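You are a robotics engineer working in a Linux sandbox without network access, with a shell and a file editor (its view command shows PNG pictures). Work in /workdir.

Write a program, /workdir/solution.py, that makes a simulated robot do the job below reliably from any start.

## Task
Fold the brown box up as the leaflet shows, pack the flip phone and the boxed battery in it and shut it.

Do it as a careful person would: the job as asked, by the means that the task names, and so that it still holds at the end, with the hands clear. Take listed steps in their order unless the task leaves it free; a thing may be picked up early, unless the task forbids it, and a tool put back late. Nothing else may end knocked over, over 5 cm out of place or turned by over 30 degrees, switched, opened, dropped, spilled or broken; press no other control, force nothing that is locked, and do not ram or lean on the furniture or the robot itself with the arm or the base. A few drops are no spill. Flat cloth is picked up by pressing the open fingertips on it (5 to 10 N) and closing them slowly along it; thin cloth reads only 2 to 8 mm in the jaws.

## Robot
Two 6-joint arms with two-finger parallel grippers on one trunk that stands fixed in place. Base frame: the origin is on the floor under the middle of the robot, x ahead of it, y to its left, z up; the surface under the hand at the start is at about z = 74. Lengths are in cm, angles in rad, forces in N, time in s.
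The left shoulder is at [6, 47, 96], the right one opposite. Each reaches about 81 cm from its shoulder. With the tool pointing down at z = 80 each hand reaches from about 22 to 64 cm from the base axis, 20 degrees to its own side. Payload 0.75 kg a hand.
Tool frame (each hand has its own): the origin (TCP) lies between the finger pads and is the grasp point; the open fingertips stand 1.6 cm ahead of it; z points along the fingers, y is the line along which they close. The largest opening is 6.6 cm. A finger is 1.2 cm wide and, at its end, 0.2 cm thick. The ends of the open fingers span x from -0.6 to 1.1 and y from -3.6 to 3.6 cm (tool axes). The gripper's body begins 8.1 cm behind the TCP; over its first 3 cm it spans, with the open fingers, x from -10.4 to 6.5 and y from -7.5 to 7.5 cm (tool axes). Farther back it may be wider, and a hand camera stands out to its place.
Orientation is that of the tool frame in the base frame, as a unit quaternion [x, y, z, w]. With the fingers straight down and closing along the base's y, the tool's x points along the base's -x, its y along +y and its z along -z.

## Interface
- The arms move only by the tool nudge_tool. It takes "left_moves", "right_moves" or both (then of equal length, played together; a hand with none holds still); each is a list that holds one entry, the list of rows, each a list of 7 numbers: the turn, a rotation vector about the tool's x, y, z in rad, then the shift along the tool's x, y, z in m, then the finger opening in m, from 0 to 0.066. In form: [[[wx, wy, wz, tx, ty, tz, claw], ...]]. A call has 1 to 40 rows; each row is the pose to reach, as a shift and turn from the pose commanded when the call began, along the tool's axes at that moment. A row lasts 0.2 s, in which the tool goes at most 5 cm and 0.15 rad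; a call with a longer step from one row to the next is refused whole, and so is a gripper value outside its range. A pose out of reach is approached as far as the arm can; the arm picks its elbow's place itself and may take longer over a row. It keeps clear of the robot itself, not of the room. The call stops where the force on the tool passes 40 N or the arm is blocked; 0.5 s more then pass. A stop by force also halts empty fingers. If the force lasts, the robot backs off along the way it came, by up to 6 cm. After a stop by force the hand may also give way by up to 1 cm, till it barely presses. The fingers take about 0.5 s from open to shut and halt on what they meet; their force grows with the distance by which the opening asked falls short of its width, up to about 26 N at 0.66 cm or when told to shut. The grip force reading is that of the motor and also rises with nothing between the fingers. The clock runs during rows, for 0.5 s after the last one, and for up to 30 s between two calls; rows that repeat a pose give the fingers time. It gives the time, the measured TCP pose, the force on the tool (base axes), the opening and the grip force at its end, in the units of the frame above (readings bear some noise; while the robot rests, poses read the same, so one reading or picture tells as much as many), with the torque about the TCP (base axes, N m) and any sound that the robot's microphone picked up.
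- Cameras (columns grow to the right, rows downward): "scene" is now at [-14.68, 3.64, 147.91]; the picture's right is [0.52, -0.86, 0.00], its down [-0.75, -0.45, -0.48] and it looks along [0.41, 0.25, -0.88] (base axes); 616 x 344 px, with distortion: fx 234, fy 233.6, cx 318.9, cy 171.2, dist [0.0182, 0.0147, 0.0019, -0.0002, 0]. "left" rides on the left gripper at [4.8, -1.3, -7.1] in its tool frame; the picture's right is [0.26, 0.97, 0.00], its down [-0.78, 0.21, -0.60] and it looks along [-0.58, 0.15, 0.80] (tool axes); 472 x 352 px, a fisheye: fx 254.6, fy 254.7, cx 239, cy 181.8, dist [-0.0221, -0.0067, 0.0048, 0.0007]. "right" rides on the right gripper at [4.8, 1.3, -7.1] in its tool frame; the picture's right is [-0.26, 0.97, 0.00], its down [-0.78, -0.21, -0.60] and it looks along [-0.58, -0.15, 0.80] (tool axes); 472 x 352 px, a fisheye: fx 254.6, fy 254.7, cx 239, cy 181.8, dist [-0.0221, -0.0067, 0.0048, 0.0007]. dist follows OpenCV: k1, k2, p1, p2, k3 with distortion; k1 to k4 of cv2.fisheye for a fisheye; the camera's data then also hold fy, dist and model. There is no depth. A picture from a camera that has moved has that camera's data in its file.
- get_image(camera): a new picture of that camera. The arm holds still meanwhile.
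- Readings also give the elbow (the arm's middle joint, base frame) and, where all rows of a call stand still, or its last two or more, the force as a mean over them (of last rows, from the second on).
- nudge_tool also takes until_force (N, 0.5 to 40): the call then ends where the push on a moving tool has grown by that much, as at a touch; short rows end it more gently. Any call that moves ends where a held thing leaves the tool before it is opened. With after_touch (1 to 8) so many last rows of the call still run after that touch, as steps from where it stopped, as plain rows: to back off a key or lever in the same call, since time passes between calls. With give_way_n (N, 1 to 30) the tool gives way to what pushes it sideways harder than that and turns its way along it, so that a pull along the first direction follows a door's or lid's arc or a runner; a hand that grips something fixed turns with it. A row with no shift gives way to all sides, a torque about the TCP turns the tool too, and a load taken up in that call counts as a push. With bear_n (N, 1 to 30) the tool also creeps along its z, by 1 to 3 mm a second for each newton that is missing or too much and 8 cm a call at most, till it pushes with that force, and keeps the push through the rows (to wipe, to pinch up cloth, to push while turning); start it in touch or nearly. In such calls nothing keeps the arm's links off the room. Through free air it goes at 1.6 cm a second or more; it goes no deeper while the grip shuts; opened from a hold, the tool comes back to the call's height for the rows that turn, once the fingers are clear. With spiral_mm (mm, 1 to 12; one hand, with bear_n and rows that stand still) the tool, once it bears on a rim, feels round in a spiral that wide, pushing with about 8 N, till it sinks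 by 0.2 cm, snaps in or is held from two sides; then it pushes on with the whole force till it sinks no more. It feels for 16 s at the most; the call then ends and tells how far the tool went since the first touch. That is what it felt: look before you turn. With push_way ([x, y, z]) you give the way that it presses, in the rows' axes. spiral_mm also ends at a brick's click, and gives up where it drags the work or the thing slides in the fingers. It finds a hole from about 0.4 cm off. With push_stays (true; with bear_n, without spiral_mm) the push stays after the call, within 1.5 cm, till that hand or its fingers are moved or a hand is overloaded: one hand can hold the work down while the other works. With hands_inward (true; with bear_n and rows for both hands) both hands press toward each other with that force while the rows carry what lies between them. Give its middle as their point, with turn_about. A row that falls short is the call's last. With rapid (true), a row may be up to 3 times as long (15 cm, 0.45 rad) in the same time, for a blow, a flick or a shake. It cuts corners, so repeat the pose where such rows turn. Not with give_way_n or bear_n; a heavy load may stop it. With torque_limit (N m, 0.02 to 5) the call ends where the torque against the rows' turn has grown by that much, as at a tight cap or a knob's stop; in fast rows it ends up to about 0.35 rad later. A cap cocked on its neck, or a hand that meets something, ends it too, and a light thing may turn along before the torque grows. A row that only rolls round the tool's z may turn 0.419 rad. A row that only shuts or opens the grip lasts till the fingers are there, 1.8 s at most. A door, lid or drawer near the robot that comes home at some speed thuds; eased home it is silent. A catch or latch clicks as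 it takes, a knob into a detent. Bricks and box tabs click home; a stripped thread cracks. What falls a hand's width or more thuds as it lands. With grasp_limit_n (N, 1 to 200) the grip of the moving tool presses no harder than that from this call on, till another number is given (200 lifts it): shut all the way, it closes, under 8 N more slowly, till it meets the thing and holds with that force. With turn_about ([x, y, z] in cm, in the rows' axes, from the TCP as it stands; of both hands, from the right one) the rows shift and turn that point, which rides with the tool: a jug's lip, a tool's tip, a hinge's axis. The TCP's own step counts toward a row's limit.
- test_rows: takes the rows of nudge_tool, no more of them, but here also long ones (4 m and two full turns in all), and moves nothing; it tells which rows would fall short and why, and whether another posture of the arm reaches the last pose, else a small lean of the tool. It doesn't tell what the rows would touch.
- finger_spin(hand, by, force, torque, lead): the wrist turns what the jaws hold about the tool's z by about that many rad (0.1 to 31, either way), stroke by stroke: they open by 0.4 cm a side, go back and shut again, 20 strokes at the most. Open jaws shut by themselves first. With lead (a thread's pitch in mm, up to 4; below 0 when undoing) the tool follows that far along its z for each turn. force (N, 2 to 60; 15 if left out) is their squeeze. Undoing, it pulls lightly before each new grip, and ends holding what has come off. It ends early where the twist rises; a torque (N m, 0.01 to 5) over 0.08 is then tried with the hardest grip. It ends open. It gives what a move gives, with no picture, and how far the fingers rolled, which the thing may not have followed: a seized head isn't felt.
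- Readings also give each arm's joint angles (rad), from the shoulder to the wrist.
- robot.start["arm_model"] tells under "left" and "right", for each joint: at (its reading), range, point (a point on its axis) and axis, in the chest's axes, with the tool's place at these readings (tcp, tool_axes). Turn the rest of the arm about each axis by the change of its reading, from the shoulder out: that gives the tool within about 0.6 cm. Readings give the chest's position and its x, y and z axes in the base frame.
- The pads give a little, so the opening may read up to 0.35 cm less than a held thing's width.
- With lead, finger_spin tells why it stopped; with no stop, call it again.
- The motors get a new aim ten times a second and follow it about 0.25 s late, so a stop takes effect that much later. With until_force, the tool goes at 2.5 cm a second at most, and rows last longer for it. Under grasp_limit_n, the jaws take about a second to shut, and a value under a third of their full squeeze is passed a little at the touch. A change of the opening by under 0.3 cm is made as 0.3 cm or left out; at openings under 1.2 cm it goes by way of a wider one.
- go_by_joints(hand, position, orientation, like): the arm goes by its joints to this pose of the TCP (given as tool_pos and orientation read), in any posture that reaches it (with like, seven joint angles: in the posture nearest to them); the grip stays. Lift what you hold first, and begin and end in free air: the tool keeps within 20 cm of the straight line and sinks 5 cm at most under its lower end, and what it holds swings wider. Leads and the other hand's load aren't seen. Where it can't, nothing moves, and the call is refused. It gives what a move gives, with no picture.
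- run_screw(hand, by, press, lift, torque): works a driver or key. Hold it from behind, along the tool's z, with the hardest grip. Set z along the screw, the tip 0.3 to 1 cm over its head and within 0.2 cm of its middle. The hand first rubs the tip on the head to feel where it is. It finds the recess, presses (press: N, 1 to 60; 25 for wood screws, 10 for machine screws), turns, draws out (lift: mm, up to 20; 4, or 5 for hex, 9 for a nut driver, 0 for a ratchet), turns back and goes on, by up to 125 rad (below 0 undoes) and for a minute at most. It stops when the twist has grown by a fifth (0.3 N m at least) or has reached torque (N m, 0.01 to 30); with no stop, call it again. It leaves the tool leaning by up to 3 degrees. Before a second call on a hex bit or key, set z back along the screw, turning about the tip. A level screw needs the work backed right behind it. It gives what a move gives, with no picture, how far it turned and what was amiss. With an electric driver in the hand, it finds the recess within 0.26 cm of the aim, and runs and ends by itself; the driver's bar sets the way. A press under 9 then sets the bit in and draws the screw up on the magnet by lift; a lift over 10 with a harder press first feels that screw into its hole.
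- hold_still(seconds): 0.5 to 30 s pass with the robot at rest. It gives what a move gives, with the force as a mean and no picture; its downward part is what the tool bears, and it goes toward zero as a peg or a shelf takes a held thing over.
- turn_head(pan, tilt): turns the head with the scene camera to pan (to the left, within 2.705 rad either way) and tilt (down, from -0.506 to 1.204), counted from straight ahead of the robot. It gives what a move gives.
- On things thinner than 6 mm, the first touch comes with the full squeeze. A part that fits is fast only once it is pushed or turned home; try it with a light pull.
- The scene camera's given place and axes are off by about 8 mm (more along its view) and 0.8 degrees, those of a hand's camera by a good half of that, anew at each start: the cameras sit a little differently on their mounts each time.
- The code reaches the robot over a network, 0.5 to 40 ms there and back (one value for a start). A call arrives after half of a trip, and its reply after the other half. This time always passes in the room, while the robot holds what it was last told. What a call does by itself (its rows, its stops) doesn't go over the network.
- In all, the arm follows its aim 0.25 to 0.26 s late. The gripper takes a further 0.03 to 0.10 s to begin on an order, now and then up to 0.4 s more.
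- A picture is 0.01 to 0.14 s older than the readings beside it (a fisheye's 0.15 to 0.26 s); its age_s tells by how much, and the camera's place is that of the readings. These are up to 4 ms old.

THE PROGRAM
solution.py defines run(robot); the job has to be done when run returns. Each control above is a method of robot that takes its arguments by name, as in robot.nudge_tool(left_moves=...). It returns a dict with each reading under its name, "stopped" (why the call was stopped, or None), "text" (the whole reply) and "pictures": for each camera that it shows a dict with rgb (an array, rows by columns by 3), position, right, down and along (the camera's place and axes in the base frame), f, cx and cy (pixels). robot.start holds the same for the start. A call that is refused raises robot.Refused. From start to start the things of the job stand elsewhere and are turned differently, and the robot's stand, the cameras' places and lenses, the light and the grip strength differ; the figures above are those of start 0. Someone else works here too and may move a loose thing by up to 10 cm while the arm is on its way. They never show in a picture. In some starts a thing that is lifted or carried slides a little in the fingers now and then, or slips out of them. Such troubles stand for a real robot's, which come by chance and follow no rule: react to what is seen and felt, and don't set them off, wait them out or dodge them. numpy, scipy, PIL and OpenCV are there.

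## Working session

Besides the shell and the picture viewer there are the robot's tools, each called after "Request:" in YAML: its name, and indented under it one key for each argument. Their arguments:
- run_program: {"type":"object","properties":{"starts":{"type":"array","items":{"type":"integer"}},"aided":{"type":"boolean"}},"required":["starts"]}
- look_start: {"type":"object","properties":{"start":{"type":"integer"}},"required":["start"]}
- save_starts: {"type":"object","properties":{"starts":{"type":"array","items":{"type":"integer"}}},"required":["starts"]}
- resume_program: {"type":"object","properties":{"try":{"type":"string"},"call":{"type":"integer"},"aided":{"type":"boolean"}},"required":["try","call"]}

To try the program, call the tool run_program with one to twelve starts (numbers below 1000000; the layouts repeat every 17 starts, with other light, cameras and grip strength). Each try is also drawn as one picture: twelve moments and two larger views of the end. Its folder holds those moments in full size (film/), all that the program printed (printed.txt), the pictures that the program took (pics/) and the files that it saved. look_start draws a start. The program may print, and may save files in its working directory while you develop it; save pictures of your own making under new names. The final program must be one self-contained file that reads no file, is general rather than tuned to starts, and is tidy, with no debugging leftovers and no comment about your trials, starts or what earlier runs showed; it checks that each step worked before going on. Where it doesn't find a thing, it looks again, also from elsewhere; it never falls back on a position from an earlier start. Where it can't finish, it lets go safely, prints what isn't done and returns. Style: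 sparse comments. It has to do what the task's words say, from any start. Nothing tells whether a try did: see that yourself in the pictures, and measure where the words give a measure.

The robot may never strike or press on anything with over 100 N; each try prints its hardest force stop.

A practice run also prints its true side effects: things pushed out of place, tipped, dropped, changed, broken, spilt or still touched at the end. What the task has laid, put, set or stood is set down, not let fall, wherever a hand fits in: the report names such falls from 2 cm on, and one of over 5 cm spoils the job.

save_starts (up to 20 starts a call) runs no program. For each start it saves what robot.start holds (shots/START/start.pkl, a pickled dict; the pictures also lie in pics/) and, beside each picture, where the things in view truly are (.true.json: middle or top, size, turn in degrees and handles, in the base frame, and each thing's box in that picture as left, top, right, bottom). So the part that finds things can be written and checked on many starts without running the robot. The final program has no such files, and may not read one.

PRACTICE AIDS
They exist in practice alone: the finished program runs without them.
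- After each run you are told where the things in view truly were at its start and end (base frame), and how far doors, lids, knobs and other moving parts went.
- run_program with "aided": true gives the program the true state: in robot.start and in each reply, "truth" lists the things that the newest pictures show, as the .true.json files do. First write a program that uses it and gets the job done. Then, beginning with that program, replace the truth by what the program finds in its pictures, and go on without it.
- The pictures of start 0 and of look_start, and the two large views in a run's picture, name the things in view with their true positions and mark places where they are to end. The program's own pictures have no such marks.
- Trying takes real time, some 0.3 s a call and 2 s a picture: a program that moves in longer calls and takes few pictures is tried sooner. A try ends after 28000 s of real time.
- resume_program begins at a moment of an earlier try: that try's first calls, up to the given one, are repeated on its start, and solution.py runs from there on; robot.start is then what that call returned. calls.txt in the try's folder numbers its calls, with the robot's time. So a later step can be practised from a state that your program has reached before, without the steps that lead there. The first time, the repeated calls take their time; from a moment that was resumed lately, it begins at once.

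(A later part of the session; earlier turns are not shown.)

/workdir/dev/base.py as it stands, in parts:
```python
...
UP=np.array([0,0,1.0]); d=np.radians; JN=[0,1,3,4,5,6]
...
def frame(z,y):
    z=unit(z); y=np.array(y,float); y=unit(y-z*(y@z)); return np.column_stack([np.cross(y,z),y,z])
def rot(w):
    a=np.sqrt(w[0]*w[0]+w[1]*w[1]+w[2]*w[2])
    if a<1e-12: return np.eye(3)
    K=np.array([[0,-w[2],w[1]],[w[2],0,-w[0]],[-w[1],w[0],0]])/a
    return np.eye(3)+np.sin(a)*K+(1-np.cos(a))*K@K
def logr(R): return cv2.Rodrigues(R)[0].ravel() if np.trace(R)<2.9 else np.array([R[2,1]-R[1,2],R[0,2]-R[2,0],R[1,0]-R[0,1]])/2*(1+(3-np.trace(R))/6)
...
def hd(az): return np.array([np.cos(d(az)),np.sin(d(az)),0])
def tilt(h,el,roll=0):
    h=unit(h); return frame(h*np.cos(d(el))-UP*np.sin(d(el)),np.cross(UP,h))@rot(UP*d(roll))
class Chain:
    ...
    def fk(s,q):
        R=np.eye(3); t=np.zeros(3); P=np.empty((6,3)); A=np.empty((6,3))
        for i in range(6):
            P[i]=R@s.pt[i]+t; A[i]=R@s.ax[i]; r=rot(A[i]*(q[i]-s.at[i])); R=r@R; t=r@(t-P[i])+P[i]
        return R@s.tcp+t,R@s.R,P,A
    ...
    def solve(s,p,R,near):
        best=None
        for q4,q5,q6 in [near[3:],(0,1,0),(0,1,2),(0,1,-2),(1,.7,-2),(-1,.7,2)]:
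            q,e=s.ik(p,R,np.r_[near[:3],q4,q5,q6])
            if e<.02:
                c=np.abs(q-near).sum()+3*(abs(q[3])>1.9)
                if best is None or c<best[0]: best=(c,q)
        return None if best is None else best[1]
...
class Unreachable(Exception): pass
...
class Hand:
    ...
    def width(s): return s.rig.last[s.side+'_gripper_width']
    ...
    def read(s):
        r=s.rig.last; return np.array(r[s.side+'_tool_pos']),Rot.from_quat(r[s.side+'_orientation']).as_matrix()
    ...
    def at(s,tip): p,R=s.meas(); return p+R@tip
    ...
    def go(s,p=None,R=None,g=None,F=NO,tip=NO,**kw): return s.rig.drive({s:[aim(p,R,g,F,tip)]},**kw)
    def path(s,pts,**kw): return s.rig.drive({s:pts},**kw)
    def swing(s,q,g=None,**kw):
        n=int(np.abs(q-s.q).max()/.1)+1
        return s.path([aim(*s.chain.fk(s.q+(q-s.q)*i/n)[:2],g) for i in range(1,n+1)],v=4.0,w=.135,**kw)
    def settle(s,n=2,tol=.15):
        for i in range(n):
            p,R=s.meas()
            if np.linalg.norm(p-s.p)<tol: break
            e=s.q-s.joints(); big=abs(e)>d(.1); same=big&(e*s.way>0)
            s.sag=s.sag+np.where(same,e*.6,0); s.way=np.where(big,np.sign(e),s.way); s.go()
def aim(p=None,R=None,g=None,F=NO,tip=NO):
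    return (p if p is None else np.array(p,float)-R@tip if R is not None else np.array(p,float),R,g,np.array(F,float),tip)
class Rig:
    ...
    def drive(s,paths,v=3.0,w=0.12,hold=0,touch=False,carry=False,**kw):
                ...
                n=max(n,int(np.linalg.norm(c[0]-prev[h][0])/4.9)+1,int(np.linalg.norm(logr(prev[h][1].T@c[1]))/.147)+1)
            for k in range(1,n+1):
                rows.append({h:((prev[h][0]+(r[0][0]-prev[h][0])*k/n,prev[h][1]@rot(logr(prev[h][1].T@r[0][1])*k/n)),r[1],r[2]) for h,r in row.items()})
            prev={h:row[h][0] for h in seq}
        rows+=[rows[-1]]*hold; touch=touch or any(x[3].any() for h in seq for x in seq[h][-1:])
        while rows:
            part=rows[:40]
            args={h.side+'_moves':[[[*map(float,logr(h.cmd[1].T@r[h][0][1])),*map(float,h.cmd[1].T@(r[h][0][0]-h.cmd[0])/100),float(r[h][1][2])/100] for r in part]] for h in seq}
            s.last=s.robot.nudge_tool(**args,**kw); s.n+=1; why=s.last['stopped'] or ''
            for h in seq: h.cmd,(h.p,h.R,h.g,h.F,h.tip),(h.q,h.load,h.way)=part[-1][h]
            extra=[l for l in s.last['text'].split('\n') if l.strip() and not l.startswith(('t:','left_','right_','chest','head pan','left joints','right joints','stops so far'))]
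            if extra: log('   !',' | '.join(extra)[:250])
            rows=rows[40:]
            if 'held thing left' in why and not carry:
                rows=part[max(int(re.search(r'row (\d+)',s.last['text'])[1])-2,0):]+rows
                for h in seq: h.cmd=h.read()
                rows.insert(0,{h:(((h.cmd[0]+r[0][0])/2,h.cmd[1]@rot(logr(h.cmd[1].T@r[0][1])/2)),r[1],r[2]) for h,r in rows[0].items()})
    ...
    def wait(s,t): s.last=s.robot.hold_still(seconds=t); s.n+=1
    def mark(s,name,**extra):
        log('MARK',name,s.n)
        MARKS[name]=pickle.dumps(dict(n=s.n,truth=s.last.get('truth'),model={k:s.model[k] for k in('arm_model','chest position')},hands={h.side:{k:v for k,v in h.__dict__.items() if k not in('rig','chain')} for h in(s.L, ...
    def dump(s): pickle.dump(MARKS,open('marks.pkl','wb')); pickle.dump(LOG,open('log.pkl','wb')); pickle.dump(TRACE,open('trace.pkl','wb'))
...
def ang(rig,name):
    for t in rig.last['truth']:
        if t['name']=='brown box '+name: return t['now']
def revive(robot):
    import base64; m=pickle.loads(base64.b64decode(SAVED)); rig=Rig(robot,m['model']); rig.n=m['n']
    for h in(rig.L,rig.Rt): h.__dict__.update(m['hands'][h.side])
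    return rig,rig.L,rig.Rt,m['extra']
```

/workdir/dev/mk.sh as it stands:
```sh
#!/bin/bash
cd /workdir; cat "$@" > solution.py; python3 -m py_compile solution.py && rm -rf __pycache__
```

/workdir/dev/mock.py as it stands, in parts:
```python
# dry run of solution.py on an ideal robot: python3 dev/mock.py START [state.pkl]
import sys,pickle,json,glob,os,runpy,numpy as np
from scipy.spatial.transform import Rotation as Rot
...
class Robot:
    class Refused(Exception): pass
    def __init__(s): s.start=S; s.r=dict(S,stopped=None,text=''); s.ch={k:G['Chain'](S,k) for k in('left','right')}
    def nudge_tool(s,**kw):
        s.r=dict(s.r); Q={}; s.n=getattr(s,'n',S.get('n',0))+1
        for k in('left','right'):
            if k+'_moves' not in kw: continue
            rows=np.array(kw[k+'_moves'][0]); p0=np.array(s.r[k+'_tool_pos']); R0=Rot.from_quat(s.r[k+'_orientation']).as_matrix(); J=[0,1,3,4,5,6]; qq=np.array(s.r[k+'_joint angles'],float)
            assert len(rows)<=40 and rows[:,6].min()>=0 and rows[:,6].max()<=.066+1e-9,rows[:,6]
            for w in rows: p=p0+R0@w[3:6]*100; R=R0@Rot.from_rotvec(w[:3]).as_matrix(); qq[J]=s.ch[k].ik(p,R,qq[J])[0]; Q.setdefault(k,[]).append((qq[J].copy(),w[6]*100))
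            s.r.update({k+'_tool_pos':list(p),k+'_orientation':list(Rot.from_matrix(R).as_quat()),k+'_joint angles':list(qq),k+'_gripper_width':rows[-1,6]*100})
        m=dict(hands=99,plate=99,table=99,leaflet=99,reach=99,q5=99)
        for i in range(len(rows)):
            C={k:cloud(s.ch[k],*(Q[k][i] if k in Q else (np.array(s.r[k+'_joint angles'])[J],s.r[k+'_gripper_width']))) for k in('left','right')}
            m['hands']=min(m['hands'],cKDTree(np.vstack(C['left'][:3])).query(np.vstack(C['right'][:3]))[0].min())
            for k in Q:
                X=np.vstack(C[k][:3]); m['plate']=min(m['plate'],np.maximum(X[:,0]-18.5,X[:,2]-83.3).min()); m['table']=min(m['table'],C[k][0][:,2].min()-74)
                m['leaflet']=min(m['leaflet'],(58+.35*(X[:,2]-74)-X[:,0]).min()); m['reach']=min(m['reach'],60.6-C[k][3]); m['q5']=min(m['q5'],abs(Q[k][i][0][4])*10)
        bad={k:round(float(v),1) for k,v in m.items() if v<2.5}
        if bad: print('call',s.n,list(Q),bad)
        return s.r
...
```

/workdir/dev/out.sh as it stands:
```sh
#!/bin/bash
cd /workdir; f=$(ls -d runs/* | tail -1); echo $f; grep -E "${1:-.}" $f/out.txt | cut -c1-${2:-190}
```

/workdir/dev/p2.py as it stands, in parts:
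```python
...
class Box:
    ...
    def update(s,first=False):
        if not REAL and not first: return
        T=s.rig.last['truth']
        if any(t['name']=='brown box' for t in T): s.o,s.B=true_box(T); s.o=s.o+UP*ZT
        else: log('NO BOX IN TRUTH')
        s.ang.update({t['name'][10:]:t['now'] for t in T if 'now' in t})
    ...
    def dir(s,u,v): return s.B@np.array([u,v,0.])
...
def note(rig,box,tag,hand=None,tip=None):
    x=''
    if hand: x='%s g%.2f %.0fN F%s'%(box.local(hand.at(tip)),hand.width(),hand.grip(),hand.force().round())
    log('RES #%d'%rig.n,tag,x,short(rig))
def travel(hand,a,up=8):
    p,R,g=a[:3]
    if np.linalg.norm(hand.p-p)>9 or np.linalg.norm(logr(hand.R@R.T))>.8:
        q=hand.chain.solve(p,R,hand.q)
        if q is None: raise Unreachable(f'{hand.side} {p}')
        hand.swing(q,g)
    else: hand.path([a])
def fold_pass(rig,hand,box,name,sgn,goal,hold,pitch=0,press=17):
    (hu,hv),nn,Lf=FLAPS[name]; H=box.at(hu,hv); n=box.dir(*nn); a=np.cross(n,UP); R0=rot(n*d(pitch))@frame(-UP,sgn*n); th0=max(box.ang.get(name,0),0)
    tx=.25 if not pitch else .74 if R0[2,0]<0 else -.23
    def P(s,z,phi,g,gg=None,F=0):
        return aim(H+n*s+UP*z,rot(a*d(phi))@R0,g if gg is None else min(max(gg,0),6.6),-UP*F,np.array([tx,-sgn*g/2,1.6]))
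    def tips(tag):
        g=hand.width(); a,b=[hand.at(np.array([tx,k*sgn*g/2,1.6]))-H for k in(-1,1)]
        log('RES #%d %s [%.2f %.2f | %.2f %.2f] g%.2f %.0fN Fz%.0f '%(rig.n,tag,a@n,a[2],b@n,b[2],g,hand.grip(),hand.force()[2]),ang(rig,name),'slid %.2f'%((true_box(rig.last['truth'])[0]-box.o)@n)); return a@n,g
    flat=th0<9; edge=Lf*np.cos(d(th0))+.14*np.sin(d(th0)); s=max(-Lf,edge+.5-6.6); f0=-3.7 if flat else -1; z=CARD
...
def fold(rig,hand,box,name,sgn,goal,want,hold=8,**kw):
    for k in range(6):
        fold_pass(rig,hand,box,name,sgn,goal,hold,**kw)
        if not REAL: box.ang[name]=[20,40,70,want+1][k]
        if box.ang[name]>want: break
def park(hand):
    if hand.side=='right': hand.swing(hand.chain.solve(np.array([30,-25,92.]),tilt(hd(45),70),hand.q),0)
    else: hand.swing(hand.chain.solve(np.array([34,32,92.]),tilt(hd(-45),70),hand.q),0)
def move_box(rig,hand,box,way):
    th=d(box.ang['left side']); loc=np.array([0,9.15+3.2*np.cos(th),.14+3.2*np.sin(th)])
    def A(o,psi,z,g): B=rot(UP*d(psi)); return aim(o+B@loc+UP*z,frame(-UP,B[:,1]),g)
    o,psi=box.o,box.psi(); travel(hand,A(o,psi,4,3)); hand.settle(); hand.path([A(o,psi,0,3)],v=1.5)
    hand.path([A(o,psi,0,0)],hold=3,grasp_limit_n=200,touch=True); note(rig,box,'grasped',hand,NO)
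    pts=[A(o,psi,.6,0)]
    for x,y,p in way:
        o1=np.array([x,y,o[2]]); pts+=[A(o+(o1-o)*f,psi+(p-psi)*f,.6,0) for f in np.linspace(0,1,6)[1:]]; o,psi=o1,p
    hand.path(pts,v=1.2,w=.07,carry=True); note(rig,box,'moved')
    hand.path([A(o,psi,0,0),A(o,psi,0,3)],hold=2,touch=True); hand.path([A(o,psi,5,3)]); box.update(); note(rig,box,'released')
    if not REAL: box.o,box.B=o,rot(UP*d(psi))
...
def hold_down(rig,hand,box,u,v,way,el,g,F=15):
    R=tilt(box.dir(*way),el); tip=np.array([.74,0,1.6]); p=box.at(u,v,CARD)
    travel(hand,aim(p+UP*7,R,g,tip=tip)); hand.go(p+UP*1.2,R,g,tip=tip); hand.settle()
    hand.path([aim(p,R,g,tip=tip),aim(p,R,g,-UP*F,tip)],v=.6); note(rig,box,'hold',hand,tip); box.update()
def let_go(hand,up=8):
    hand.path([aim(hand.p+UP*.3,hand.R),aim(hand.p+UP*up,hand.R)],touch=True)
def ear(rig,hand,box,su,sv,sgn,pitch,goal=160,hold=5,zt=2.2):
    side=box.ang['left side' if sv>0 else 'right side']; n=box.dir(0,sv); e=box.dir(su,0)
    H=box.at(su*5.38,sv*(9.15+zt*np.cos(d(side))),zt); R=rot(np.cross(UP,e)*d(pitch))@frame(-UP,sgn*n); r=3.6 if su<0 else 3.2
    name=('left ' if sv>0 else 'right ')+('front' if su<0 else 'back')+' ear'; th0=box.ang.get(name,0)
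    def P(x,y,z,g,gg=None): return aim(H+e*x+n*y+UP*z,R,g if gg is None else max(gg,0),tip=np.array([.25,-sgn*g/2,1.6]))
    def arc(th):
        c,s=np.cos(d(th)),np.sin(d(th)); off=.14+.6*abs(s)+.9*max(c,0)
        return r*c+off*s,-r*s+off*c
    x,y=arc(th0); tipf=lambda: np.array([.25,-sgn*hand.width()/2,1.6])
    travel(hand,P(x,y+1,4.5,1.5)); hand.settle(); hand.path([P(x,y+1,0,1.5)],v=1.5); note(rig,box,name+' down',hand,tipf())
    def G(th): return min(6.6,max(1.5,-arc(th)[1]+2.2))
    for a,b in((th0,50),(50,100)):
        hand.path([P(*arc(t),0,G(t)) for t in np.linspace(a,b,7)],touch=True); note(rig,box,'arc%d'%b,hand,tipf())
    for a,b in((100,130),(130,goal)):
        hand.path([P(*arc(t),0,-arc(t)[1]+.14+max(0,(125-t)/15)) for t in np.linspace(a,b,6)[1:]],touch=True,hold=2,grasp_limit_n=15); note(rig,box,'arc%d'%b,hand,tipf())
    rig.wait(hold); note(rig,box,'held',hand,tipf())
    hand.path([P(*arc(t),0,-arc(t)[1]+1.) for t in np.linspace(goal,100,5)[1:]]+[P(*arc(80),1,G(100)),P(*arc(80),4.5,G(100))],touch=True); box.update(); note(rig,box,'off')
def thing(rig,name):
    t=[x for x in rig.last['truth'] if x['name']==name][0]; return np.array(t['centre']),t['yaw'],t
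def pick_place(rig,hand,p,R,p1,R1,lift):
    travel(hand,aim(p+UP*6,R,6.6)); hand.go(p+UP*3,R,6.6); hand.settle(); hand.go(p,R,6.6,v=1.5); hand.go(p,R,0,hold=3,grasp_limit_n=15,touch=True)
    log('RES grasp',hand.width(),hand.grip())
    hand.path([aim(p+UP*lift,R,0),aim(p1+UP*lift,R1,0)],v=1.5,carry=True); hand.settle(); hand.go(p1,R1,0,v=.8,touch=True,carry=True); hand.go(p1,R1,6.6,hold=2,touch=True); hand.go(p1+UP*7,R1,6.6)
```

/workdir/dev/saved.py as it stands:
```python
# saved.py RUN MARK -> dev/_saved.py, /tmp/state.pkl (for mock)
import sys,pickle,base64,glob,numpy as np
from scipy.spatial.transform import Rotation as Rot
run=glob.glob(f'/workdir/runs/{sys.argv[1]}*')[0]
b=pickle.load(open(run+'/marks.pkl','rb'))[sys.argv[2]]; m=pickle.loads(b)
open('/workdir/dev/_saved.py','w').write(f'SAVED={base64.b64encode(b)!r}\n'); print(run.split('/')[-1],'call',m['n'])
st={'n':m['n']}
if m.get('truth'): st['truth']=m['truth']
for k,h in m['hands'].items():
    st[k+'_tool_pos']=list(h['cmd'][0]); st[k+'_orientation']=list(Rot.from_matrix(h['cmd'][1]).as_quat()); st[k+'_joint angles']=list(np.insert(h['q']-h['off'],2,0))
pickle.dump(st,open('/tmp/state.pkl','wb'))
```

View /workdir/runs/019_start2/film.png

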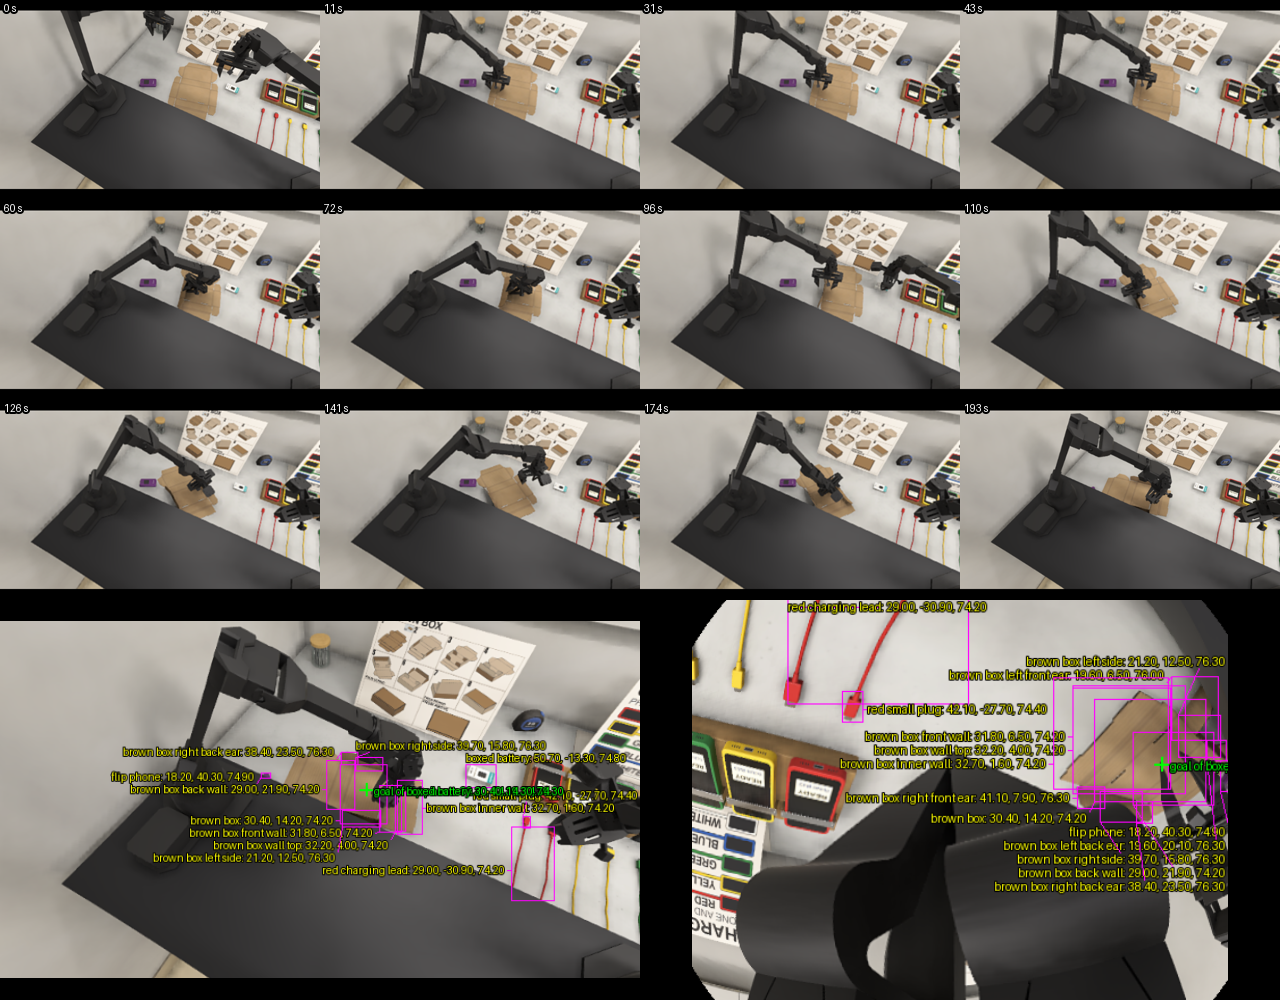

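```bash
cd /workdir
python3 - <<'E'
s=open('dev/p2.py').read()
old=s[s.index("def travel"):s.index("def fold_pass")]
new='''def low(p,R,g): return min((p+R@np.array([.25,k*g/2,1.6]))[2] for k in(-1,1))-74
def travel(hand,a,safe=6.5):
    p,R,g=a[:3]
    if np.linalg.norm(hand.p-p)<5 and np.linalg.norm(logr(hand.R@R.T))<.5: return hand.path([a])
    up=max(0,safe-low(hand.p,hand.R,hand.g)); up1=max(0,safe-low(p,R,g))
    if up>.3: hand.go(hand.p+UP*up,hand.R,touch=True)
    q=hand.chain.solve(p+UP*up1,R,hand.q)
    if q is None: raise Unreachable(f'{hand.side} {p}')
    n=int(np.abs(q-hand.q).max()/.1)+1; pts=[]
    for i in range(1,n+1):
        pp,RR=hand.chain.fk(hand.q+(q-hand.q)*i/n)[:2]; pts.append(aim(pp+UP*max(0,safe-low(pp,RR,g)),RR,g))
    hand.path(pts,v=4.0,w=.135)
    if up1: hand.path([a])
'''
s=s.replace(old,new)
s=s.replace("""def move_box(rig,hand,box,way):
    th=d(box.ang['left side']); loc=np.array([0,9.15+3.2*np.cos(th),.14+3.2*np.sin(th)])
    def A(o,psi,z,g): B=rot(UP*d(psi)); return aim(o+B@loc+UP*z,frame(-UP,B[:,1]),g)""",
"""def move_box(rig,hand,box,way,sv=1,pitch=0):
    th=d(box.ang['left side' if sv>0 else 'right side']); loc=np.array([0,sv*(9.15+3.6*np.cos(th)),.14+3.6*np.sin(th)])
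    def A(o,psi,z,g): B=rot(UP*d(psi)); return aim(o+B@loc+UP*z,rot(B[:,1]*d(pitch))@frame(-UP,sv*B[:,1]),g)""")
s=s.replace("""def park(hand):
    if hand.side=='right': hand.swing(hand.chain.solve(np.array([30,-25,92.]),tilt(hd(45),70),hand.q),0)
    else: hand.swing(hand.chain.solve(np.array([34,32,92.]),tilt(hd(-45),70),hand.q),0)""",
"""def park(hand):
    if hand.side=='right': travel(hand,aim([32,-22,90.],tilt(hd(45),80),0))
    else: travel(hand,aim([36,30,90.],tilt(hd(-45),80),0))""")
open('dev/p2.py','w').write(s)
E
cat > dev/e14.py <<'E'
def run(robot):
    rig,L,Rr,ex=revive(robot); box=Box(rig)
    try:
        p,yaw,t=thing(rig,'boxed battery'); p[2]=74+ZT+1.6+.3
        pick_place(rig,Rr,p,frame(-UP,hd(yaw)),np.array([51,-13.5,p[2]]),frame(-UP,hd(180)),1.5); park(Rr)
        move_box(rig,L,box,[(35,6,50),(35.5,9,80)]); rig.mark('moved',ang=box.ang)
        fold(rig,L,box,'right side',1,142,80); note(rig,box,'side2'); rig.mark('side2',ang=box.ang)
        move_box(rig,L,box,[(37,4,75)],-1,15); rig.mark('station',ang=box.ang)
        hold_down(rig,L,box,7.5,0,(-1,0),55,6.6); rig.mark('hold1',ang=box.ang)
        ear(rig,Rr,box,-1,1,1,0); ear(rig,Rr,box,-1,-1,-1,20); rig.mark('ears1',ang=box.ang)
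    finally: rig.dump()
E
dev/mk.sh dev/base.py dev/_saved.py dev/p2.py dev/e14.py && sed -i 's/bad={k:round(float(v),1) for k,v in m.items() if v<2.5}/bad={k:round(float(v),1) for k,v in m.items() if v<dict(q5=3.5).get(k,2)}/' dev/mock.py && python3 dev/mock.py 2 /tmp/state.pkl
```

```text
call 60 ['left'] {'plate': 1.7}
call 85 ['left'] {'table': 1.6}
call 86 ['left'] {'table': 0.8}
call 112 ['right'] {'plate': 1.4}
call 113 ['right'] {'plate': 1.7}
call 114 ['right'] {'plate': 1.4}
call 115 ['right'] {'plate': -0.1}
call 116 ['right'] {'plate': 1.3}
call 117 ['right'] {'hands': 1.4}
call 118 ['right'] {'hands': 0.5}
call 119 ['right'] {'hands': 1.1}
call 121 ['right'] {'hands': 0.8}
mock ok
```

```bash
cd /workdir && python3 - <<'E'
s=open('dev/base.py').read()
s=s.replace("            s.last=s.robot.nudge_tool(**args,**kw); s.n+=1; why","            if hasattr(s.robot,'intent'): s.robot.intent=(s,{h.side:[r[h][2][0] for r in part] for h in seq})\n            s.last=s.robot.nudge_tool(**args,**kw); s.n+=1; why")
open('dev/base.py','w').write(s)
s=open('dev/mock.py').read()
a=s.index("            for w in rows:"); b=s.index("        m=dict(hands")
s=s[:a]+'''            rig=s.intent[0]; H={'left':rig.L,'right':rig.Rt}; Q[k]=[(q,w[6]*100) for q,w in zip(s.intent[1][k],rows)]; qq[J]=Q[k][-1][0]-H[k].off; p,R=s.ch[k].fk(qq[J])[:2]
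            s.r.update({k+'_tool_pos':list(p),k+'_orientation':list(Rot.from_matrix(R).as_quat()),k+'_joint angles':list(qq),k+'_gripper_width':rows[-1,6]*100})
'''+s[b:]
s=s.replace("(np.array(s.r[k+'_joint angles'])[J],s.r[k+'_gripper_width'])","(H[k].q,H[k].g)").replace("    class Refused(Exception): pass","    intent=None\n    class Refused(Exception): pass")
s=s.replace("if bad: print('call',s.n,list(Q),bad)","if bad: print('call',s.n,list(Q),bad,[f.name+':%d'%f.lineno for f in traceback.extract_stack() if 'solution' in f.filename][1:3])").replace("import sys,","import traceback,sys,")
open('dev/mock.py','w').write(s)
E
sed -i 's/hold_down(rig,L,box,7.5,0,(-1,0),55,6.6)/hold_down(rig,L,box,9,-1.5,(-1,0),48,6.6)/' dev/e14.py; dev/mk.sh dev/base.py dev/_saved.py dev/p2.py dev/e14.py && python3 dev/mock.py 2 /tmp/state.pkl
```

```text
call 94 ['right'] {'plate': 1.3} ['ear:268', 'travel:195']
call 95 ['right'] {'plate': -0.1} ['ear:268', 'path:65']
call 96 ['right'] {'plate': 0.4} ['ear:271', 'path:65']
call 97 ['right'] {'plate': 1.7} ['ear:271', 'path:65']
call 101 ['right'] {'plate': 1.9} ['ear:275', 'path:65']
mock ok
```

```bash
cd /workdir && sed -i 's/(37,4,75)/(37.5,3,85)/' dev/e14.py; dev/mk.sh dev/base.py dev/_saved.py dev/p2.py dev/e14.py && python3 dev/mock.py 2 /tmp/state.pkl
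```

```text
call 95 ['right'] {'plate': 1.3} ['ear:268', 'path:65']
mock ok
```

Request:
resume_program:
  try: "018_start2"
  call: 39
  aided: true

```text
start 2: the program ran to its end; ended at 239 s after 85 calls; force stops 0; side effects: return box back is still touched; picture: runs/020_start2/film.png
truly, at the start (base frame, cm): brown box middle [34.9, 9.5, 74.1], turned -78.0 degrees; flip phone middle [29.2, 36.7, 74.9], turned -63.0 degrees; brown box inside top [35.1, 9.5, 74.3], turned -78.0 degrees; boxed battery middle [47.9, -9.3, 74.8], turned 177.0 degrees; brown box right side middle [37.3, -1.6, 74.1], turned to 0.0 degrees (shut 90.0, open 0.0); brown box right front ear middle [29.5, -3.3, 74.1], turned to -0.0 degrees (shut 90.0, open 0.0); brown box right back ear middle [44.9, 0.1, 74.1], turned to 0.0 degrees (shut 90.0, open 0.0); brown box front wall middle [27.2, 7.8, 74.1], turned to -0.0 degrees (shut 90.0, open 0.0); brown box wall top middle [24.8, 7.3, 74.1], turned to -0.0 degrees (shut 90.0, open 0.0); brown box left lid wing middle [47.7, 22.8, 74.1], turned to 0.0 degrees (shut 90.0, open 0.0); brown box inner wall middle [22.4, 6.7, 74.1], turned to -0.0 degrees (shut 90.0, open 0.0); brown box left back ear middle [40.1, 22.2, 74.1], turned to 0.0 degrees (shut 90.0, open 0.0); brown box back wall middle [42.5, 11.1, 74.1], turned to -0.0 degrees (shut 90.0, open 0.0); brown box right lid wing middle [52.1, 2.7, 74.1], turned to 0.0 degrees (shut 90.0, open 0.0); brown box left side middle [32.5, 20.5, 74.1], turned to 0.0 degrees (shut 90.0, open 0.0); brown box lid middle [49.7, 12.7, 74.1], turned to -0.0 degrees (shut 90.0, open 0.0)
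truly, at the end (base frame, cm): brown box middle [38.5, 3.5, 74.2], turned -3.0 degrees; flip phone middle [27.8, 38.0, 74.9], turned -68.0 degrees; brown box inside top [38.5, 3.7, 74.3], turned -3.0 degrees; boxed battery middle [50.7, -13.1, 74.8], turned -180.0 degrees; brown box back wall middle [38.8, 11.4, 74.1], turned to 0.1 degrees (shut 90.0, open 0.0); brown box right front ear middle [45.0, -1.9, 76.7], turned to 93.2 degrees (shut 90.0, open 0.0); brown box lid middle [39.2, 18.6, 74.2], turned to 0.6 degrees (shut 90.0, open 0.0); brown box right back ear middle [48.3, 10.8, 76.3], turned to -0.4 degrees (shut 90.0, open 0.0); brown box right side middle [47.9, 3.1, 76.3], turned to 81.2 degrees (shut 90.0, open 0.0); brown box right lid wing middle [49.4, 18.4, 74.2], turned to 0.1 degrees (shut 90.0, open 0.0); brown box left back ear middle [29.0, 11.7, 76.2], turned to -13.8 degrees (shut 90.0, open 0.0); brown box front wall middle [38.1, -4.3, 74.2], turned to -0.8 degrees (shut 90.0, open 0.0); brown box wall top middle [38.0, -6.8, 74.2], turned to 0.8 degrees (shut 90.0, open 0.0); brown box inner wall middle [37.9, -9.2, 74.2], turned to 1.3 degrees (shut 90.0, open 0.0); brown box lid flap middle [39.5, 25.5, 74.2], turned to -0.0 degrees (shut 90.0, open 0.0); brown box left lid wing middle [29.0, 19.4, 74.2], turned to 0.2 degrees (shut 90.0, open 0.0)
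truly, parts that move: brown box right side turns from 90 (shut) to 0 (open) degrees: 0 at the start, 0 to 140.2 on the way, 81.2 at the end; brown box right front ear turns from 90 (shut) to 0 (open) degrees: -0 at the start, -10 to 159 on the way, 93.2 at the end; brown box right back ear turns from 90 (shut) to 0 (open) degrees: 0 at the start, -10 to 0.3 on the way, -0.4 at the end; brown box front wall turns from 90 (shut) to 0 (open) degrees: -0 at the start, -3.2 to 0.8 on the way, -0.8 at the end; brown box wall top turns from 90 (shut) to 0 (open) degrees: -0 at the start, -0.1 to 0.9 on the way, 0.8 at the end; brown box left lid wing turns from 90 (shut) to 0 (open) degrees: 0 at the start, 0 to 0.2 on the way, 0.2 at the end; brown box inner wall turns from 90 (shut) to 0 (open) degrees: -0 at the start, -0 to 1.6 on the way, 1.3 at the end; brown box left back ear turns from 90 (shut) to 0 (open) degrees: 0 at the start, -13.9 to 0 on the way, -13.8 at the end
```

```bash
cd /workdir && dev/out.sh 'RES|!|MARK' 170
```

```text
runs/020_start2
RES grasp 4.11 12.6
RES #57 grasped [0.03 9.22 3.84] g0.17 33N F[ 3. -3.  7.] [35.2 6.2 74.10 y14 t0] ls=90 lbe=-14 lfe=-14
RES #58 moved  [35.4 8.8 74.50 y79 t2] ls=88 lbe=-14 lfe=-14
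RES #60 released  [35.4 8.8 74.20 y79 t0] ls=87 lbe=-14 lfe=-14
MARK moved 60
RES #64 down [-1.71 0.34 | 4.64 0.01] g6.36 0N Fz25  0.4 slid 0.00
RES #65 closed [-0.65 0.30 | 4.38 0.14] g5.03 13N Fz15  2.0 slid 0.00
RES #66 lifted [-0.38 0.37 | 3.20 2.31] g4.08 4N Fz12  31.1 slid -0.45
RES #67 off [-0.32 5.49 | 6.28 5.50] g6.60 0N Fz1  10.4 slid -0.65
RES #72 down [-1.85 0.26 | 4.75 0.19] g6.60 1N Fz21  10.4 slid 0.00
RES #73 closed [-1.25 0.29 | 4.29 0.30] g5.54 7N Fz12  12.0 slid 0.00
RES #74 lifted [-1.05 0.41 | 2.14 2.91] g4.08 0N Fz10  21.9 slid -1.17
RES #75 off [-0.87 5.83 | 5.73 5.88] g6.60 0N Fz-2  16.7 slid -1.27
RES #80 down [-1.96 0.27 | 4.64 0.23] g6.60 1N Fz25  16.7 slid 0.00
RES #81 closed [-1.47 0.28 | 4.00 0.28] g5.47 7N Fz14  21.1 slid 0.01
RES #82 lifted [-1.16 0.40 | 2.02 2.87] g4.05 0N Fz13  69.8 slid -0.48
RES #83 off [-1.31 4.93 | 5.29 4.90] g6.60 0N Fz-5  34.0 slid -0.68
RES #88 down [-2.46 0.27 | 4.14 0.24] g6.60 0N Fz24  34.0 slid 0.00
RES #89 closed [-2.26 0.28 | 3.18 0.27] g5.44 4N Fz16  44.2 slid 0.20
RES #90 turned [-2.03 0.36 | -0.69 1.34] g1.67 2N Fz22  135.1 slid 0.20
RES #91 goal142 [-1.87 0.43 | -0.82 1.23] g1.33 7N Fz20  140.2 slid 0.20
RES #92 held [-1.87 0.41 | -0.82 1.21] g1.33 6N Fz22  139.3 slid 0.10
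RES #93 off [-1.97 4.97 | 4.63 4.94] g6.60 0N Fz-4  82.8 slid 0.00
RES #93 side2  [32.7 8.3 74.10 y86 t0] rs=83 ls=86 lbe=-14
MARK side2 93
RES #97 grasped [-0.1  -9.71  4.16] g0.17 33N F[-0.  0.  7.] [33.2 8.3 74.10 y86 t0] rs=90 ls=86 lbe=-14
RES #98 moved  [37.9 3.3 74.30 y85 t1] rs=90 ls=86 lbe=-14
RES #100 released  [38.0 3.2 74.20 y85 t0] rs=83 ls=86 lfe=-14
MARK station 100
RES #104 hold [ 8.95 -1.4   0.47] g6.49 0N F[ 0. -5. 22.] [38.0 3.2 74.10 y85 t0] lbe=-14 rs=83 ls=86
MARK hold1 104
RES #108 left front ear down [-8.41 12.24  2.17] g1.50 0N F[1. 1. 3.] [38.0 3.2 74.10 y85 t0] lfe=-14 ls=86 lbe=-14 rs=83
RES #109 arc50 [-8.52  8.04  2.08] g4.11 0N F[ -8. -11.   4.] [38.0 3.2 74.20 y85 t1] lfe=9 ls=117 lbe=-14 fw=-3 iw=2 rs=83
RES #110 arc100 [-5.13  6.68  2.27] g5.81 0N F[ -9. -12.   6.] [38.3 3.5 74.10 y87 t0] lfe=-2 ls=136 lbe=-14 rs=83
RES #111 arc130 [-3.32  6.63  2.23] g3.26 0N F[ -6. -10.   3.] [38.3 3.5 74.10 y87 t0] ls=138 lfe=-5 lbe=-14 rs=83
RES #112 arc160 [-2.01  7.89  2.19] g1.70 0N F[ -5. -12.   2.] [38.3 3.5 74.10 y87 t0] ls=120 lfe=-2 lbe=-14 rs=83
RES #113 held [-1.92  7.9   2.16] g1.70 0N F[-6. -9.  2.] [38.3 3.5 74.10 y87 t0] ls=119 lfe=-2 lbe=-14 rs=83
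RES #114 off  [38.5 3.5 74.10 y87 t0] ls=87 lbe=-14 rs=83
RES #118 right front ear down [ -8.82 -11.3    2.2 ] g1.53 0N F[1. 2. 3.] [38.5 3.5 74.10 y87 t0] rs=83 lbe=-14 ls=86
RES #119 arc50 [-9.36 -8.05  1.71] g4.18 0N F[12.  5. -4.] [38.5 3.5 74.20 y87 t1] rfe=20 rs=101 fw=-2 lbe=-14 ls=86
RES #120 arc100 [-5.59 -5.78  2.18] g5.98 0N F[-9. -9.  2.] [38.5 3.5 74.20 y87 t1] rfe=91 rs=83 fw=-2 lbe=-14 iw=1 ls=86
RES #121 arc130 [-3.65 -6.55  2.26] g3.26 0N F[-10. -10.   1.] [38.5 3.5 74.20 y87 t1] rfe=124 rs=82 fw=-2 lbe=-14 iw=1 ls=86
RES #122 arc160 [-2.27 -8.05  2.14] g1.70 0N F[-11. -11.   1.] [38.5 3.5 74.20 y87 t0] rfe=159 rs=83 fw=-1 lbe=-14 iw=1 ls=86
RES #123 held [-2.17 -8.04  2.15] g1.70 0N F[ -9. -10.   2.] [38.5 3.5 74.20 y87 t0] rfe=159 rs=83 fw=-1 lbe=-14 iw=1 ls=86
RES #124 off  [38.5 3.5 74.20 y87 t0] rfe=93 rs=81 lbe=-14 iw=1 ls=86
MARK ears1 124
```

```bash
cd /workdir
python3 - <<'E'
s=open('dev/p2.py').read()
old=s[s.index("def ear("):s.index("def thing(")]
new='''def ear(rig,hand,box,su,sv,pitch,goal=155,hold=4):
    side=d(box.ang['left side' if sv>0 else 'right side']); n=box.dir(0,sv); e=box.dir(su,0); sgn=sv
    H=box.at(su*5.38,sv*9.15); R=rot(np.cross(UP,e)*d(pitch))@frame(-UP,sgn*n)
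    name=('left ' if sv>0 else 'right ')+('front' if su<0 else 'back')+' ear'
    def P(xy,z,g,k): return aim(H+e*xy[0]+n*(xy[1]+min(z,2.2)*np.cos(side))+UP*z,R,g,tip=np.array([.25,k*sgn*g/2,1.6]))
    def arc(th,r,thick):
        c,s=np.cos(d(th)),np.sin(d(th)); off=.14+.5*abs(s)+thick*max(c,0)
        return np.array([r*c+off*s,-r*s+off*c])
    tipf=lambda k: np.array([.25,k*sgn*hand.width()/2,1.6])
    th0=box.ang.get(name,0); r=4.0 if su<0 else 3.2; z=1.3 if su<0 else 1.6; a=arc(th0,r,0)+[0,1.2]
    if th0<40:
        travel(hand,P(a,6.5,4.5,1)); hand.settle(); hand.path([P(a,z,4.5,1)],v=1.5); note(rig,box,name+' down',hand,tipf(1))
        for a,b in((th0,40),(40,105)):
            hand.path([P(arc(t,r,0),z,4.5,1) for t in np.linspace(a,b,7)],touch=True,hold=1); note(rig,box,'arc%d'%b,hand,tipf(1))
        hand.path([P(arc(t,r,0),z,4.5,1) for t in(80,60,35)]+[P(arc(30,r,0),6.5,4.5,1)],touch=True); box.update(); note(rig,box,'up')
        if not REAL: box.ang[name]=52
    th0=box.ang[name]; r=3.5 if su<0 else 3.2; z=2.0
    def G(t): return min(6.6,max(1.5,-arc(t,r,.9)[1]+2.2))
    a=arc(th0-20,r,.9); travel(hand,P(a,6.5,1.5,-1)); hand.path([P(a,z,1.5,-1)],v=1.5)
    hand.path([P(arc(t,r,.9),z,G(t),-1) for t in np.linspace(th0-20,100,6)],touch=True); note(rig,box,'arc100',hand,tipf(-1))
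    hand.path([P(arc(t,r,0),z,-arc(t,r,0)[1]+.14+max(0,(125-t)/15),-1) for t in np.linspace(100,goal,9)[1:]],touch=True,hold=2,grasp_limit_n=15); note(rig,box,'clamped',hand,tipf(-1))
    rig.wait(hold)
    hand.path([P(arc(t,r,0),z,-arc(t,r,0)[1]+1.,-1) for t in np.linspace(goal,100,5)[1:]]+[P(arc(75,r,0),z+1,G(100),-1),P(arc(75,r,0),6.5,G(100),-1)],touch=True); box.update(); note(rig,box,'off')
def chain(t1,h,rho,r):
    D=lambda a: np.array([-np.cos(d(a)),np.sin(d(a))]); o=np.array([-5.65,.14])
    return o+4.33*D(t1)+.64*D(t1+h/2)+rho*D(t1+h)+.14*D(t1+h-90),o+r*D(t1)+.14*D(t1-90)
def front_wall(rig,hand,box):
    U=box.dir(1,0)
    def P(u,z,el): return aim(box.at(u,0,z),tilt(U,el,ROLL),0,tip=np.array([.25,0,1.6]))
    travel(hand,P(-16,6.5,50)); hand.path([P(-16,1.2,50)]); hand.settle(); hand.path([P(-15.6,.2,50),P(-14.2,.2,50)],v=.6,touch=True); note(rig,box,'under',hand,SHUT)
    hand.path([P(-13.6,1.2,50),P(-12.5,3,46),P(-11,3.9,42),P(-9.5,4,40)],v=.8,touch=True); note(rig,box,'half',hand,SHUT)
    hand.path([P(-7.6,3.4,40),P(-5.75,3.3,40)],v=.7,touch=True,hold=2); note(rig,box,'up',hand,SHUT); rig.wait(4)
    hand.path([P(-8,3,40),P(-13,2.6,42),P(-14,4,45)],touch=True); box.update(); note(rig,box,'back',hand,SHUT)
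ROLL=90
def roll_over(rig,hand,box):
    U=box.dir(1,0); k=np.sign(tilt(U,45,ROLL)[:,1]@U)
    def P(I,phi,g,gg=None): return aim(box.at(I[0],0,I[1]),tilt(U,90-phi,ROLL),g if gg is None else gg,tip=np.array([.25,k*g/2,1.6]))
    def both(t1,h,rho,r,less=0):
        I,O=chain(t1,h,rho,r); w=I-O; g=np.linalg.norm(w); return P(I,np.degrees(np.arctan2(w[1],w[0])),g,max(g-less,0))
    tipf=lambda: np.array([.25,k*hand.width()/2,1.6])
    t1=box.ang['front wall']; h=box.ang['wall top']+box.ang['inner wall']; I=chain(t1,h,3,3)[0]
    hand.path([P(I+[-2.5,0],48,2),P(I,48,2)],touch=True)
    hand.path([P(chain(a,b,3,3)[0],48,g) for a,b,g in((55,40,3),(58,60,4),(58,80,5),(58,95,5))],v=.8,touch=True); note(rig,box,'curled',hand,tipf())
    hand.path([both(60,100,3,3),both(75,102,3,3),both(90,105,3,3)],v=.6,touch=True,grasp_limit_n=200); note(rig,box,'wall up',hand,tipf())
    hand.path([both(90,120,3,2.9),both(90,135,3,2.7,.1),both(91,150,3,2.3,.2)],v=.5,touch=True); note(rig,box,'h150',hand,tipf())
    hand.path([both(91,165,3,1.9,.3),both(91,180,3,1.6,.9)],v=.5,touch=True,hold=5); note(rig,box,'h180',hand,tipf())
    rig.wait(2); a=both(90,180,3,1.6); hand.path([(a[0],a[1],3,*a[3:])],touch=True,hold=2); note(rig,box,'open',hand,tipf())
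    hand.go(hand.p+UP*5,hand.R,touch=True); box.update(); note(rig,box,'off')
'''
s=s.replace(old,new)
open('dev/p2.py','w').write(s)
E
cat > dev/e15.py <<'E'
def run(robot):
    rig,L,Rr,ex=revive(robot); box=Box(rig,ex['ang'])
    try:
        ear(rig,Rr,box,-1,1,18); ear(rig,Rr,box,-1,-1,20); rig.mark('ears1',ang=box.ang)
        let_go(L); hold_down(rig,Rr,box,-8.5,0,(1,0),50,6.6)
        ear(rig,L,box,1,1,12); ear(rig,L,box,1,-1,16); let_go(Rr); park(L); rig.mark('ears2',ang=box.ang)
    finally: rig.dump()
E
python3 dev/saved.py 020 hold1 && dev/mk.sh dev/base.py dev/_saved.py dev/p2.py dev/e15.py && python3 dev/mock.py 2 /tmp/state.pkl
```

```text
020_start2 call 104
call 106 ['right'] {'plate': 1.4} ['ear:270', 'path:65']
call 111 ['right'] {'plate': 1.6} ['ear:277', 'path:65']
call 112 ['right'] {'plate': 0.9} ['ear:278', 'path:65']
mock ok
```

```bash
cd /workdir && python3 - <<'E'
s=open('dev/p2.py').read()
s=s.replace("def G(t): return min(6.6,max(1.5,-arc(t,r,.9)[1]+2.2))","def G(t): return min(6.6,max(.5,-arc(t,r,.9)[1]+1.3))").replace("travel(hand,P(a,6.5,1.5,-1)); hand.path([P(a,z,1.5,-1)],v=1.5)","travel(hand,P(a,6.5,.5,-1)); hand.path([P(a,z,.5,-1)],v=1.5)")
open('dev/p2.py','w').write(s)
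E
dev/mk.sh dev/base.py dev/_saved.py dev/p2.py dev/e15.py && python3 dev/mock.py 2 /tmp/state.pkl
```

```text
call 106 ['right'] {'plate': 1.4} ['ear:270', 'path:65']
call 112 ['right'] {'plate': 1.3} ['ear:278', 'path:65']
mock ok
```

Request:
resume_program:
  try: "020_start2"
  call: 104
  aided: true

```text
start 2: the program ran to its end; ended at 313 s after 55 calls; force stops 0; side effects: none; picture: runs/021_start2/film.png
truly, at the start (base frame, cm): brown box middle [34.9, 9.5, 74.1], turned -78.0 degrees; flip phone middle [29.2, 36.7, 74.9], turned -63.0 degrees; brown box inside top [35.1, 9.5, 74.3], turned -78.0 degrees; boxed battery middle [47.9, -9.3, 74.8], turned 177.0 degrees; brown box right side middle [37.3, -1.6, 74.1], turned to 0.0 degrees (shut 90.0, open 0.0); brown box right front ear middle [29.5, -3.3, 74.1], turned to -0.0 degrees (shut 90.0, open 0.0); brown box right back ear middle [44.9, 0.1, 74.1], turned to 0.0 degrees (shut 90.0, open 0.0); brown box front wall middle [27.2, 7.8, 74.1], turned to -0.0 degrees (shut 90.0, open 0.0); brown box wall top middle [24.8, 7.3, 74.1], turned to -0.0 degrees (shut 90.0, open 0.0); brown box left lid wing middle [47.7, 22.8, 74.1], turned to 0.0 degrees (shut 90.0, open 0.0); brown box inner wall middle [22.4, 6.7, 74.1], turned to -0.0 degrees (shut 90.0, open 0.0); brown box left back ear middle [40.1, 22.2, 74.1], turned to 0.0 degrees (shut 90.0, open 0.0); brown box back wall middle [42.5, 11.1, 74.1], turned to -0.0 degrees (shut 90.0, open 0.0); brown box right lid wing middle [52.1, 2.7, 74.1], turned to 0.0 degrees (shut 90.0, open 0.0); brown box left side middle [32.5, 20.5, 74.1], turned to 0.0 degrees (shut 90.0, open 0.0); brown box lid middle [49.7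, 12.7, 74.1], turned to -0.0 degrees (shut 90.0, open 0.0)
truly, at the end (base frame, cm): brown box middle [38.0, 3.2, 74.2], turned -5.0 degrees; flip phone middle [27.8, 38.0, 74.9], turned -68.0 degrees; brown box inside top [38.0, 3.4, 74.3], turned -5.0 degrees; boxed battery middle [50.7, -13.1, 74.8], turned -180.0 degrees; brown box front wall middle [37.3, -4.6, 74.2], turned to 0.1 degrees (shut 90.0, open 0.0); brown box wall top middle [37.1, -7.0, 74.2], turned to 0.6 degrees (shut 90.0, open 0.0); brown box right front ear middle [44.3, -2.7, 76.7], turned to 89.5 degrees (shut 90.0, open 0.0); brown box left front ear middle [30.8, -1.5, 76.6], turned to 89.2 degrees (shut 90.0, open 0.0); brown box inner wall middle [36.9, -9.5, 74.2], turned to 0.1 degrees (shut 90.0, open 0.0); brown box right side middle [47.4, 2.4, 76.3], turned to 81.1 degrees (shut 90.0, open 0.0); brown box left side middle [28.6, 4.1, 76.3], turned to 83.2 degrees (shut 90.0, open 0.0); brown box lid flap middle [39.9, 25.1, 74.2], turned to -0.0 degrees (shut 90.0, open 0.0); brown box right back ear middle [45.5, 7.8, 76.7], turned to 91.7 degrees (shut 90.0, open 0.0); brown box left back ear middle [31.5, 9.2, 76.6], turned to 90.1 degrees (shut 90.0, open 0.0); brown box back wall middle [38.7, 11.0, 74.2], turned to -0.3 degrees (shut 90.0, open 0.0); brown box lid middle [39.3, 18.3, 74.2], turned to 0.3 degrees (shut 90.0, open 0.0)
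truly, parts that move: brown box right side turns from 90 (shut) to 0 (open) degrees: 0 at the start, 0 to 140.2 on the way, 81.1 at the end; brown box right front ear turns from 90 (shut) to 0 (open) degrees: -0 at the start, -10 to 154.5 on the way, 89.5 at the end; brown box right back ear turns from 90 (shut) to 0 (open) degrees: 0 at the start, -10 to 158.2 on the way, 91.7 at the end; brown box front wall turns from 90 (shut) to 0 (open) degrees: -0 at the start, -0.1 to 0.8 on the way, 0.1 at the end; brown box wall top turns from 90 (shut) to 0 (open) degrees: -0 at the start, -0.1 to 0.6 on the way, 0.6 at the end; brown box left lid wing turns from 90 (shut) to 0 (open) degrees: 0 at the start, 0 to 0.2 on the way, 0.2 at the end; brown box inner wall turns from 90 (shut) to 0 (open) degrees: -0 at the start, -0 to 0.1 on the way, 0.1 at the end; brown box left back ear turns from 90 (shut) to 0 (open) degrees: 0 at the start, -13.9 to 155.7 on the way, 90.1 at the end
```

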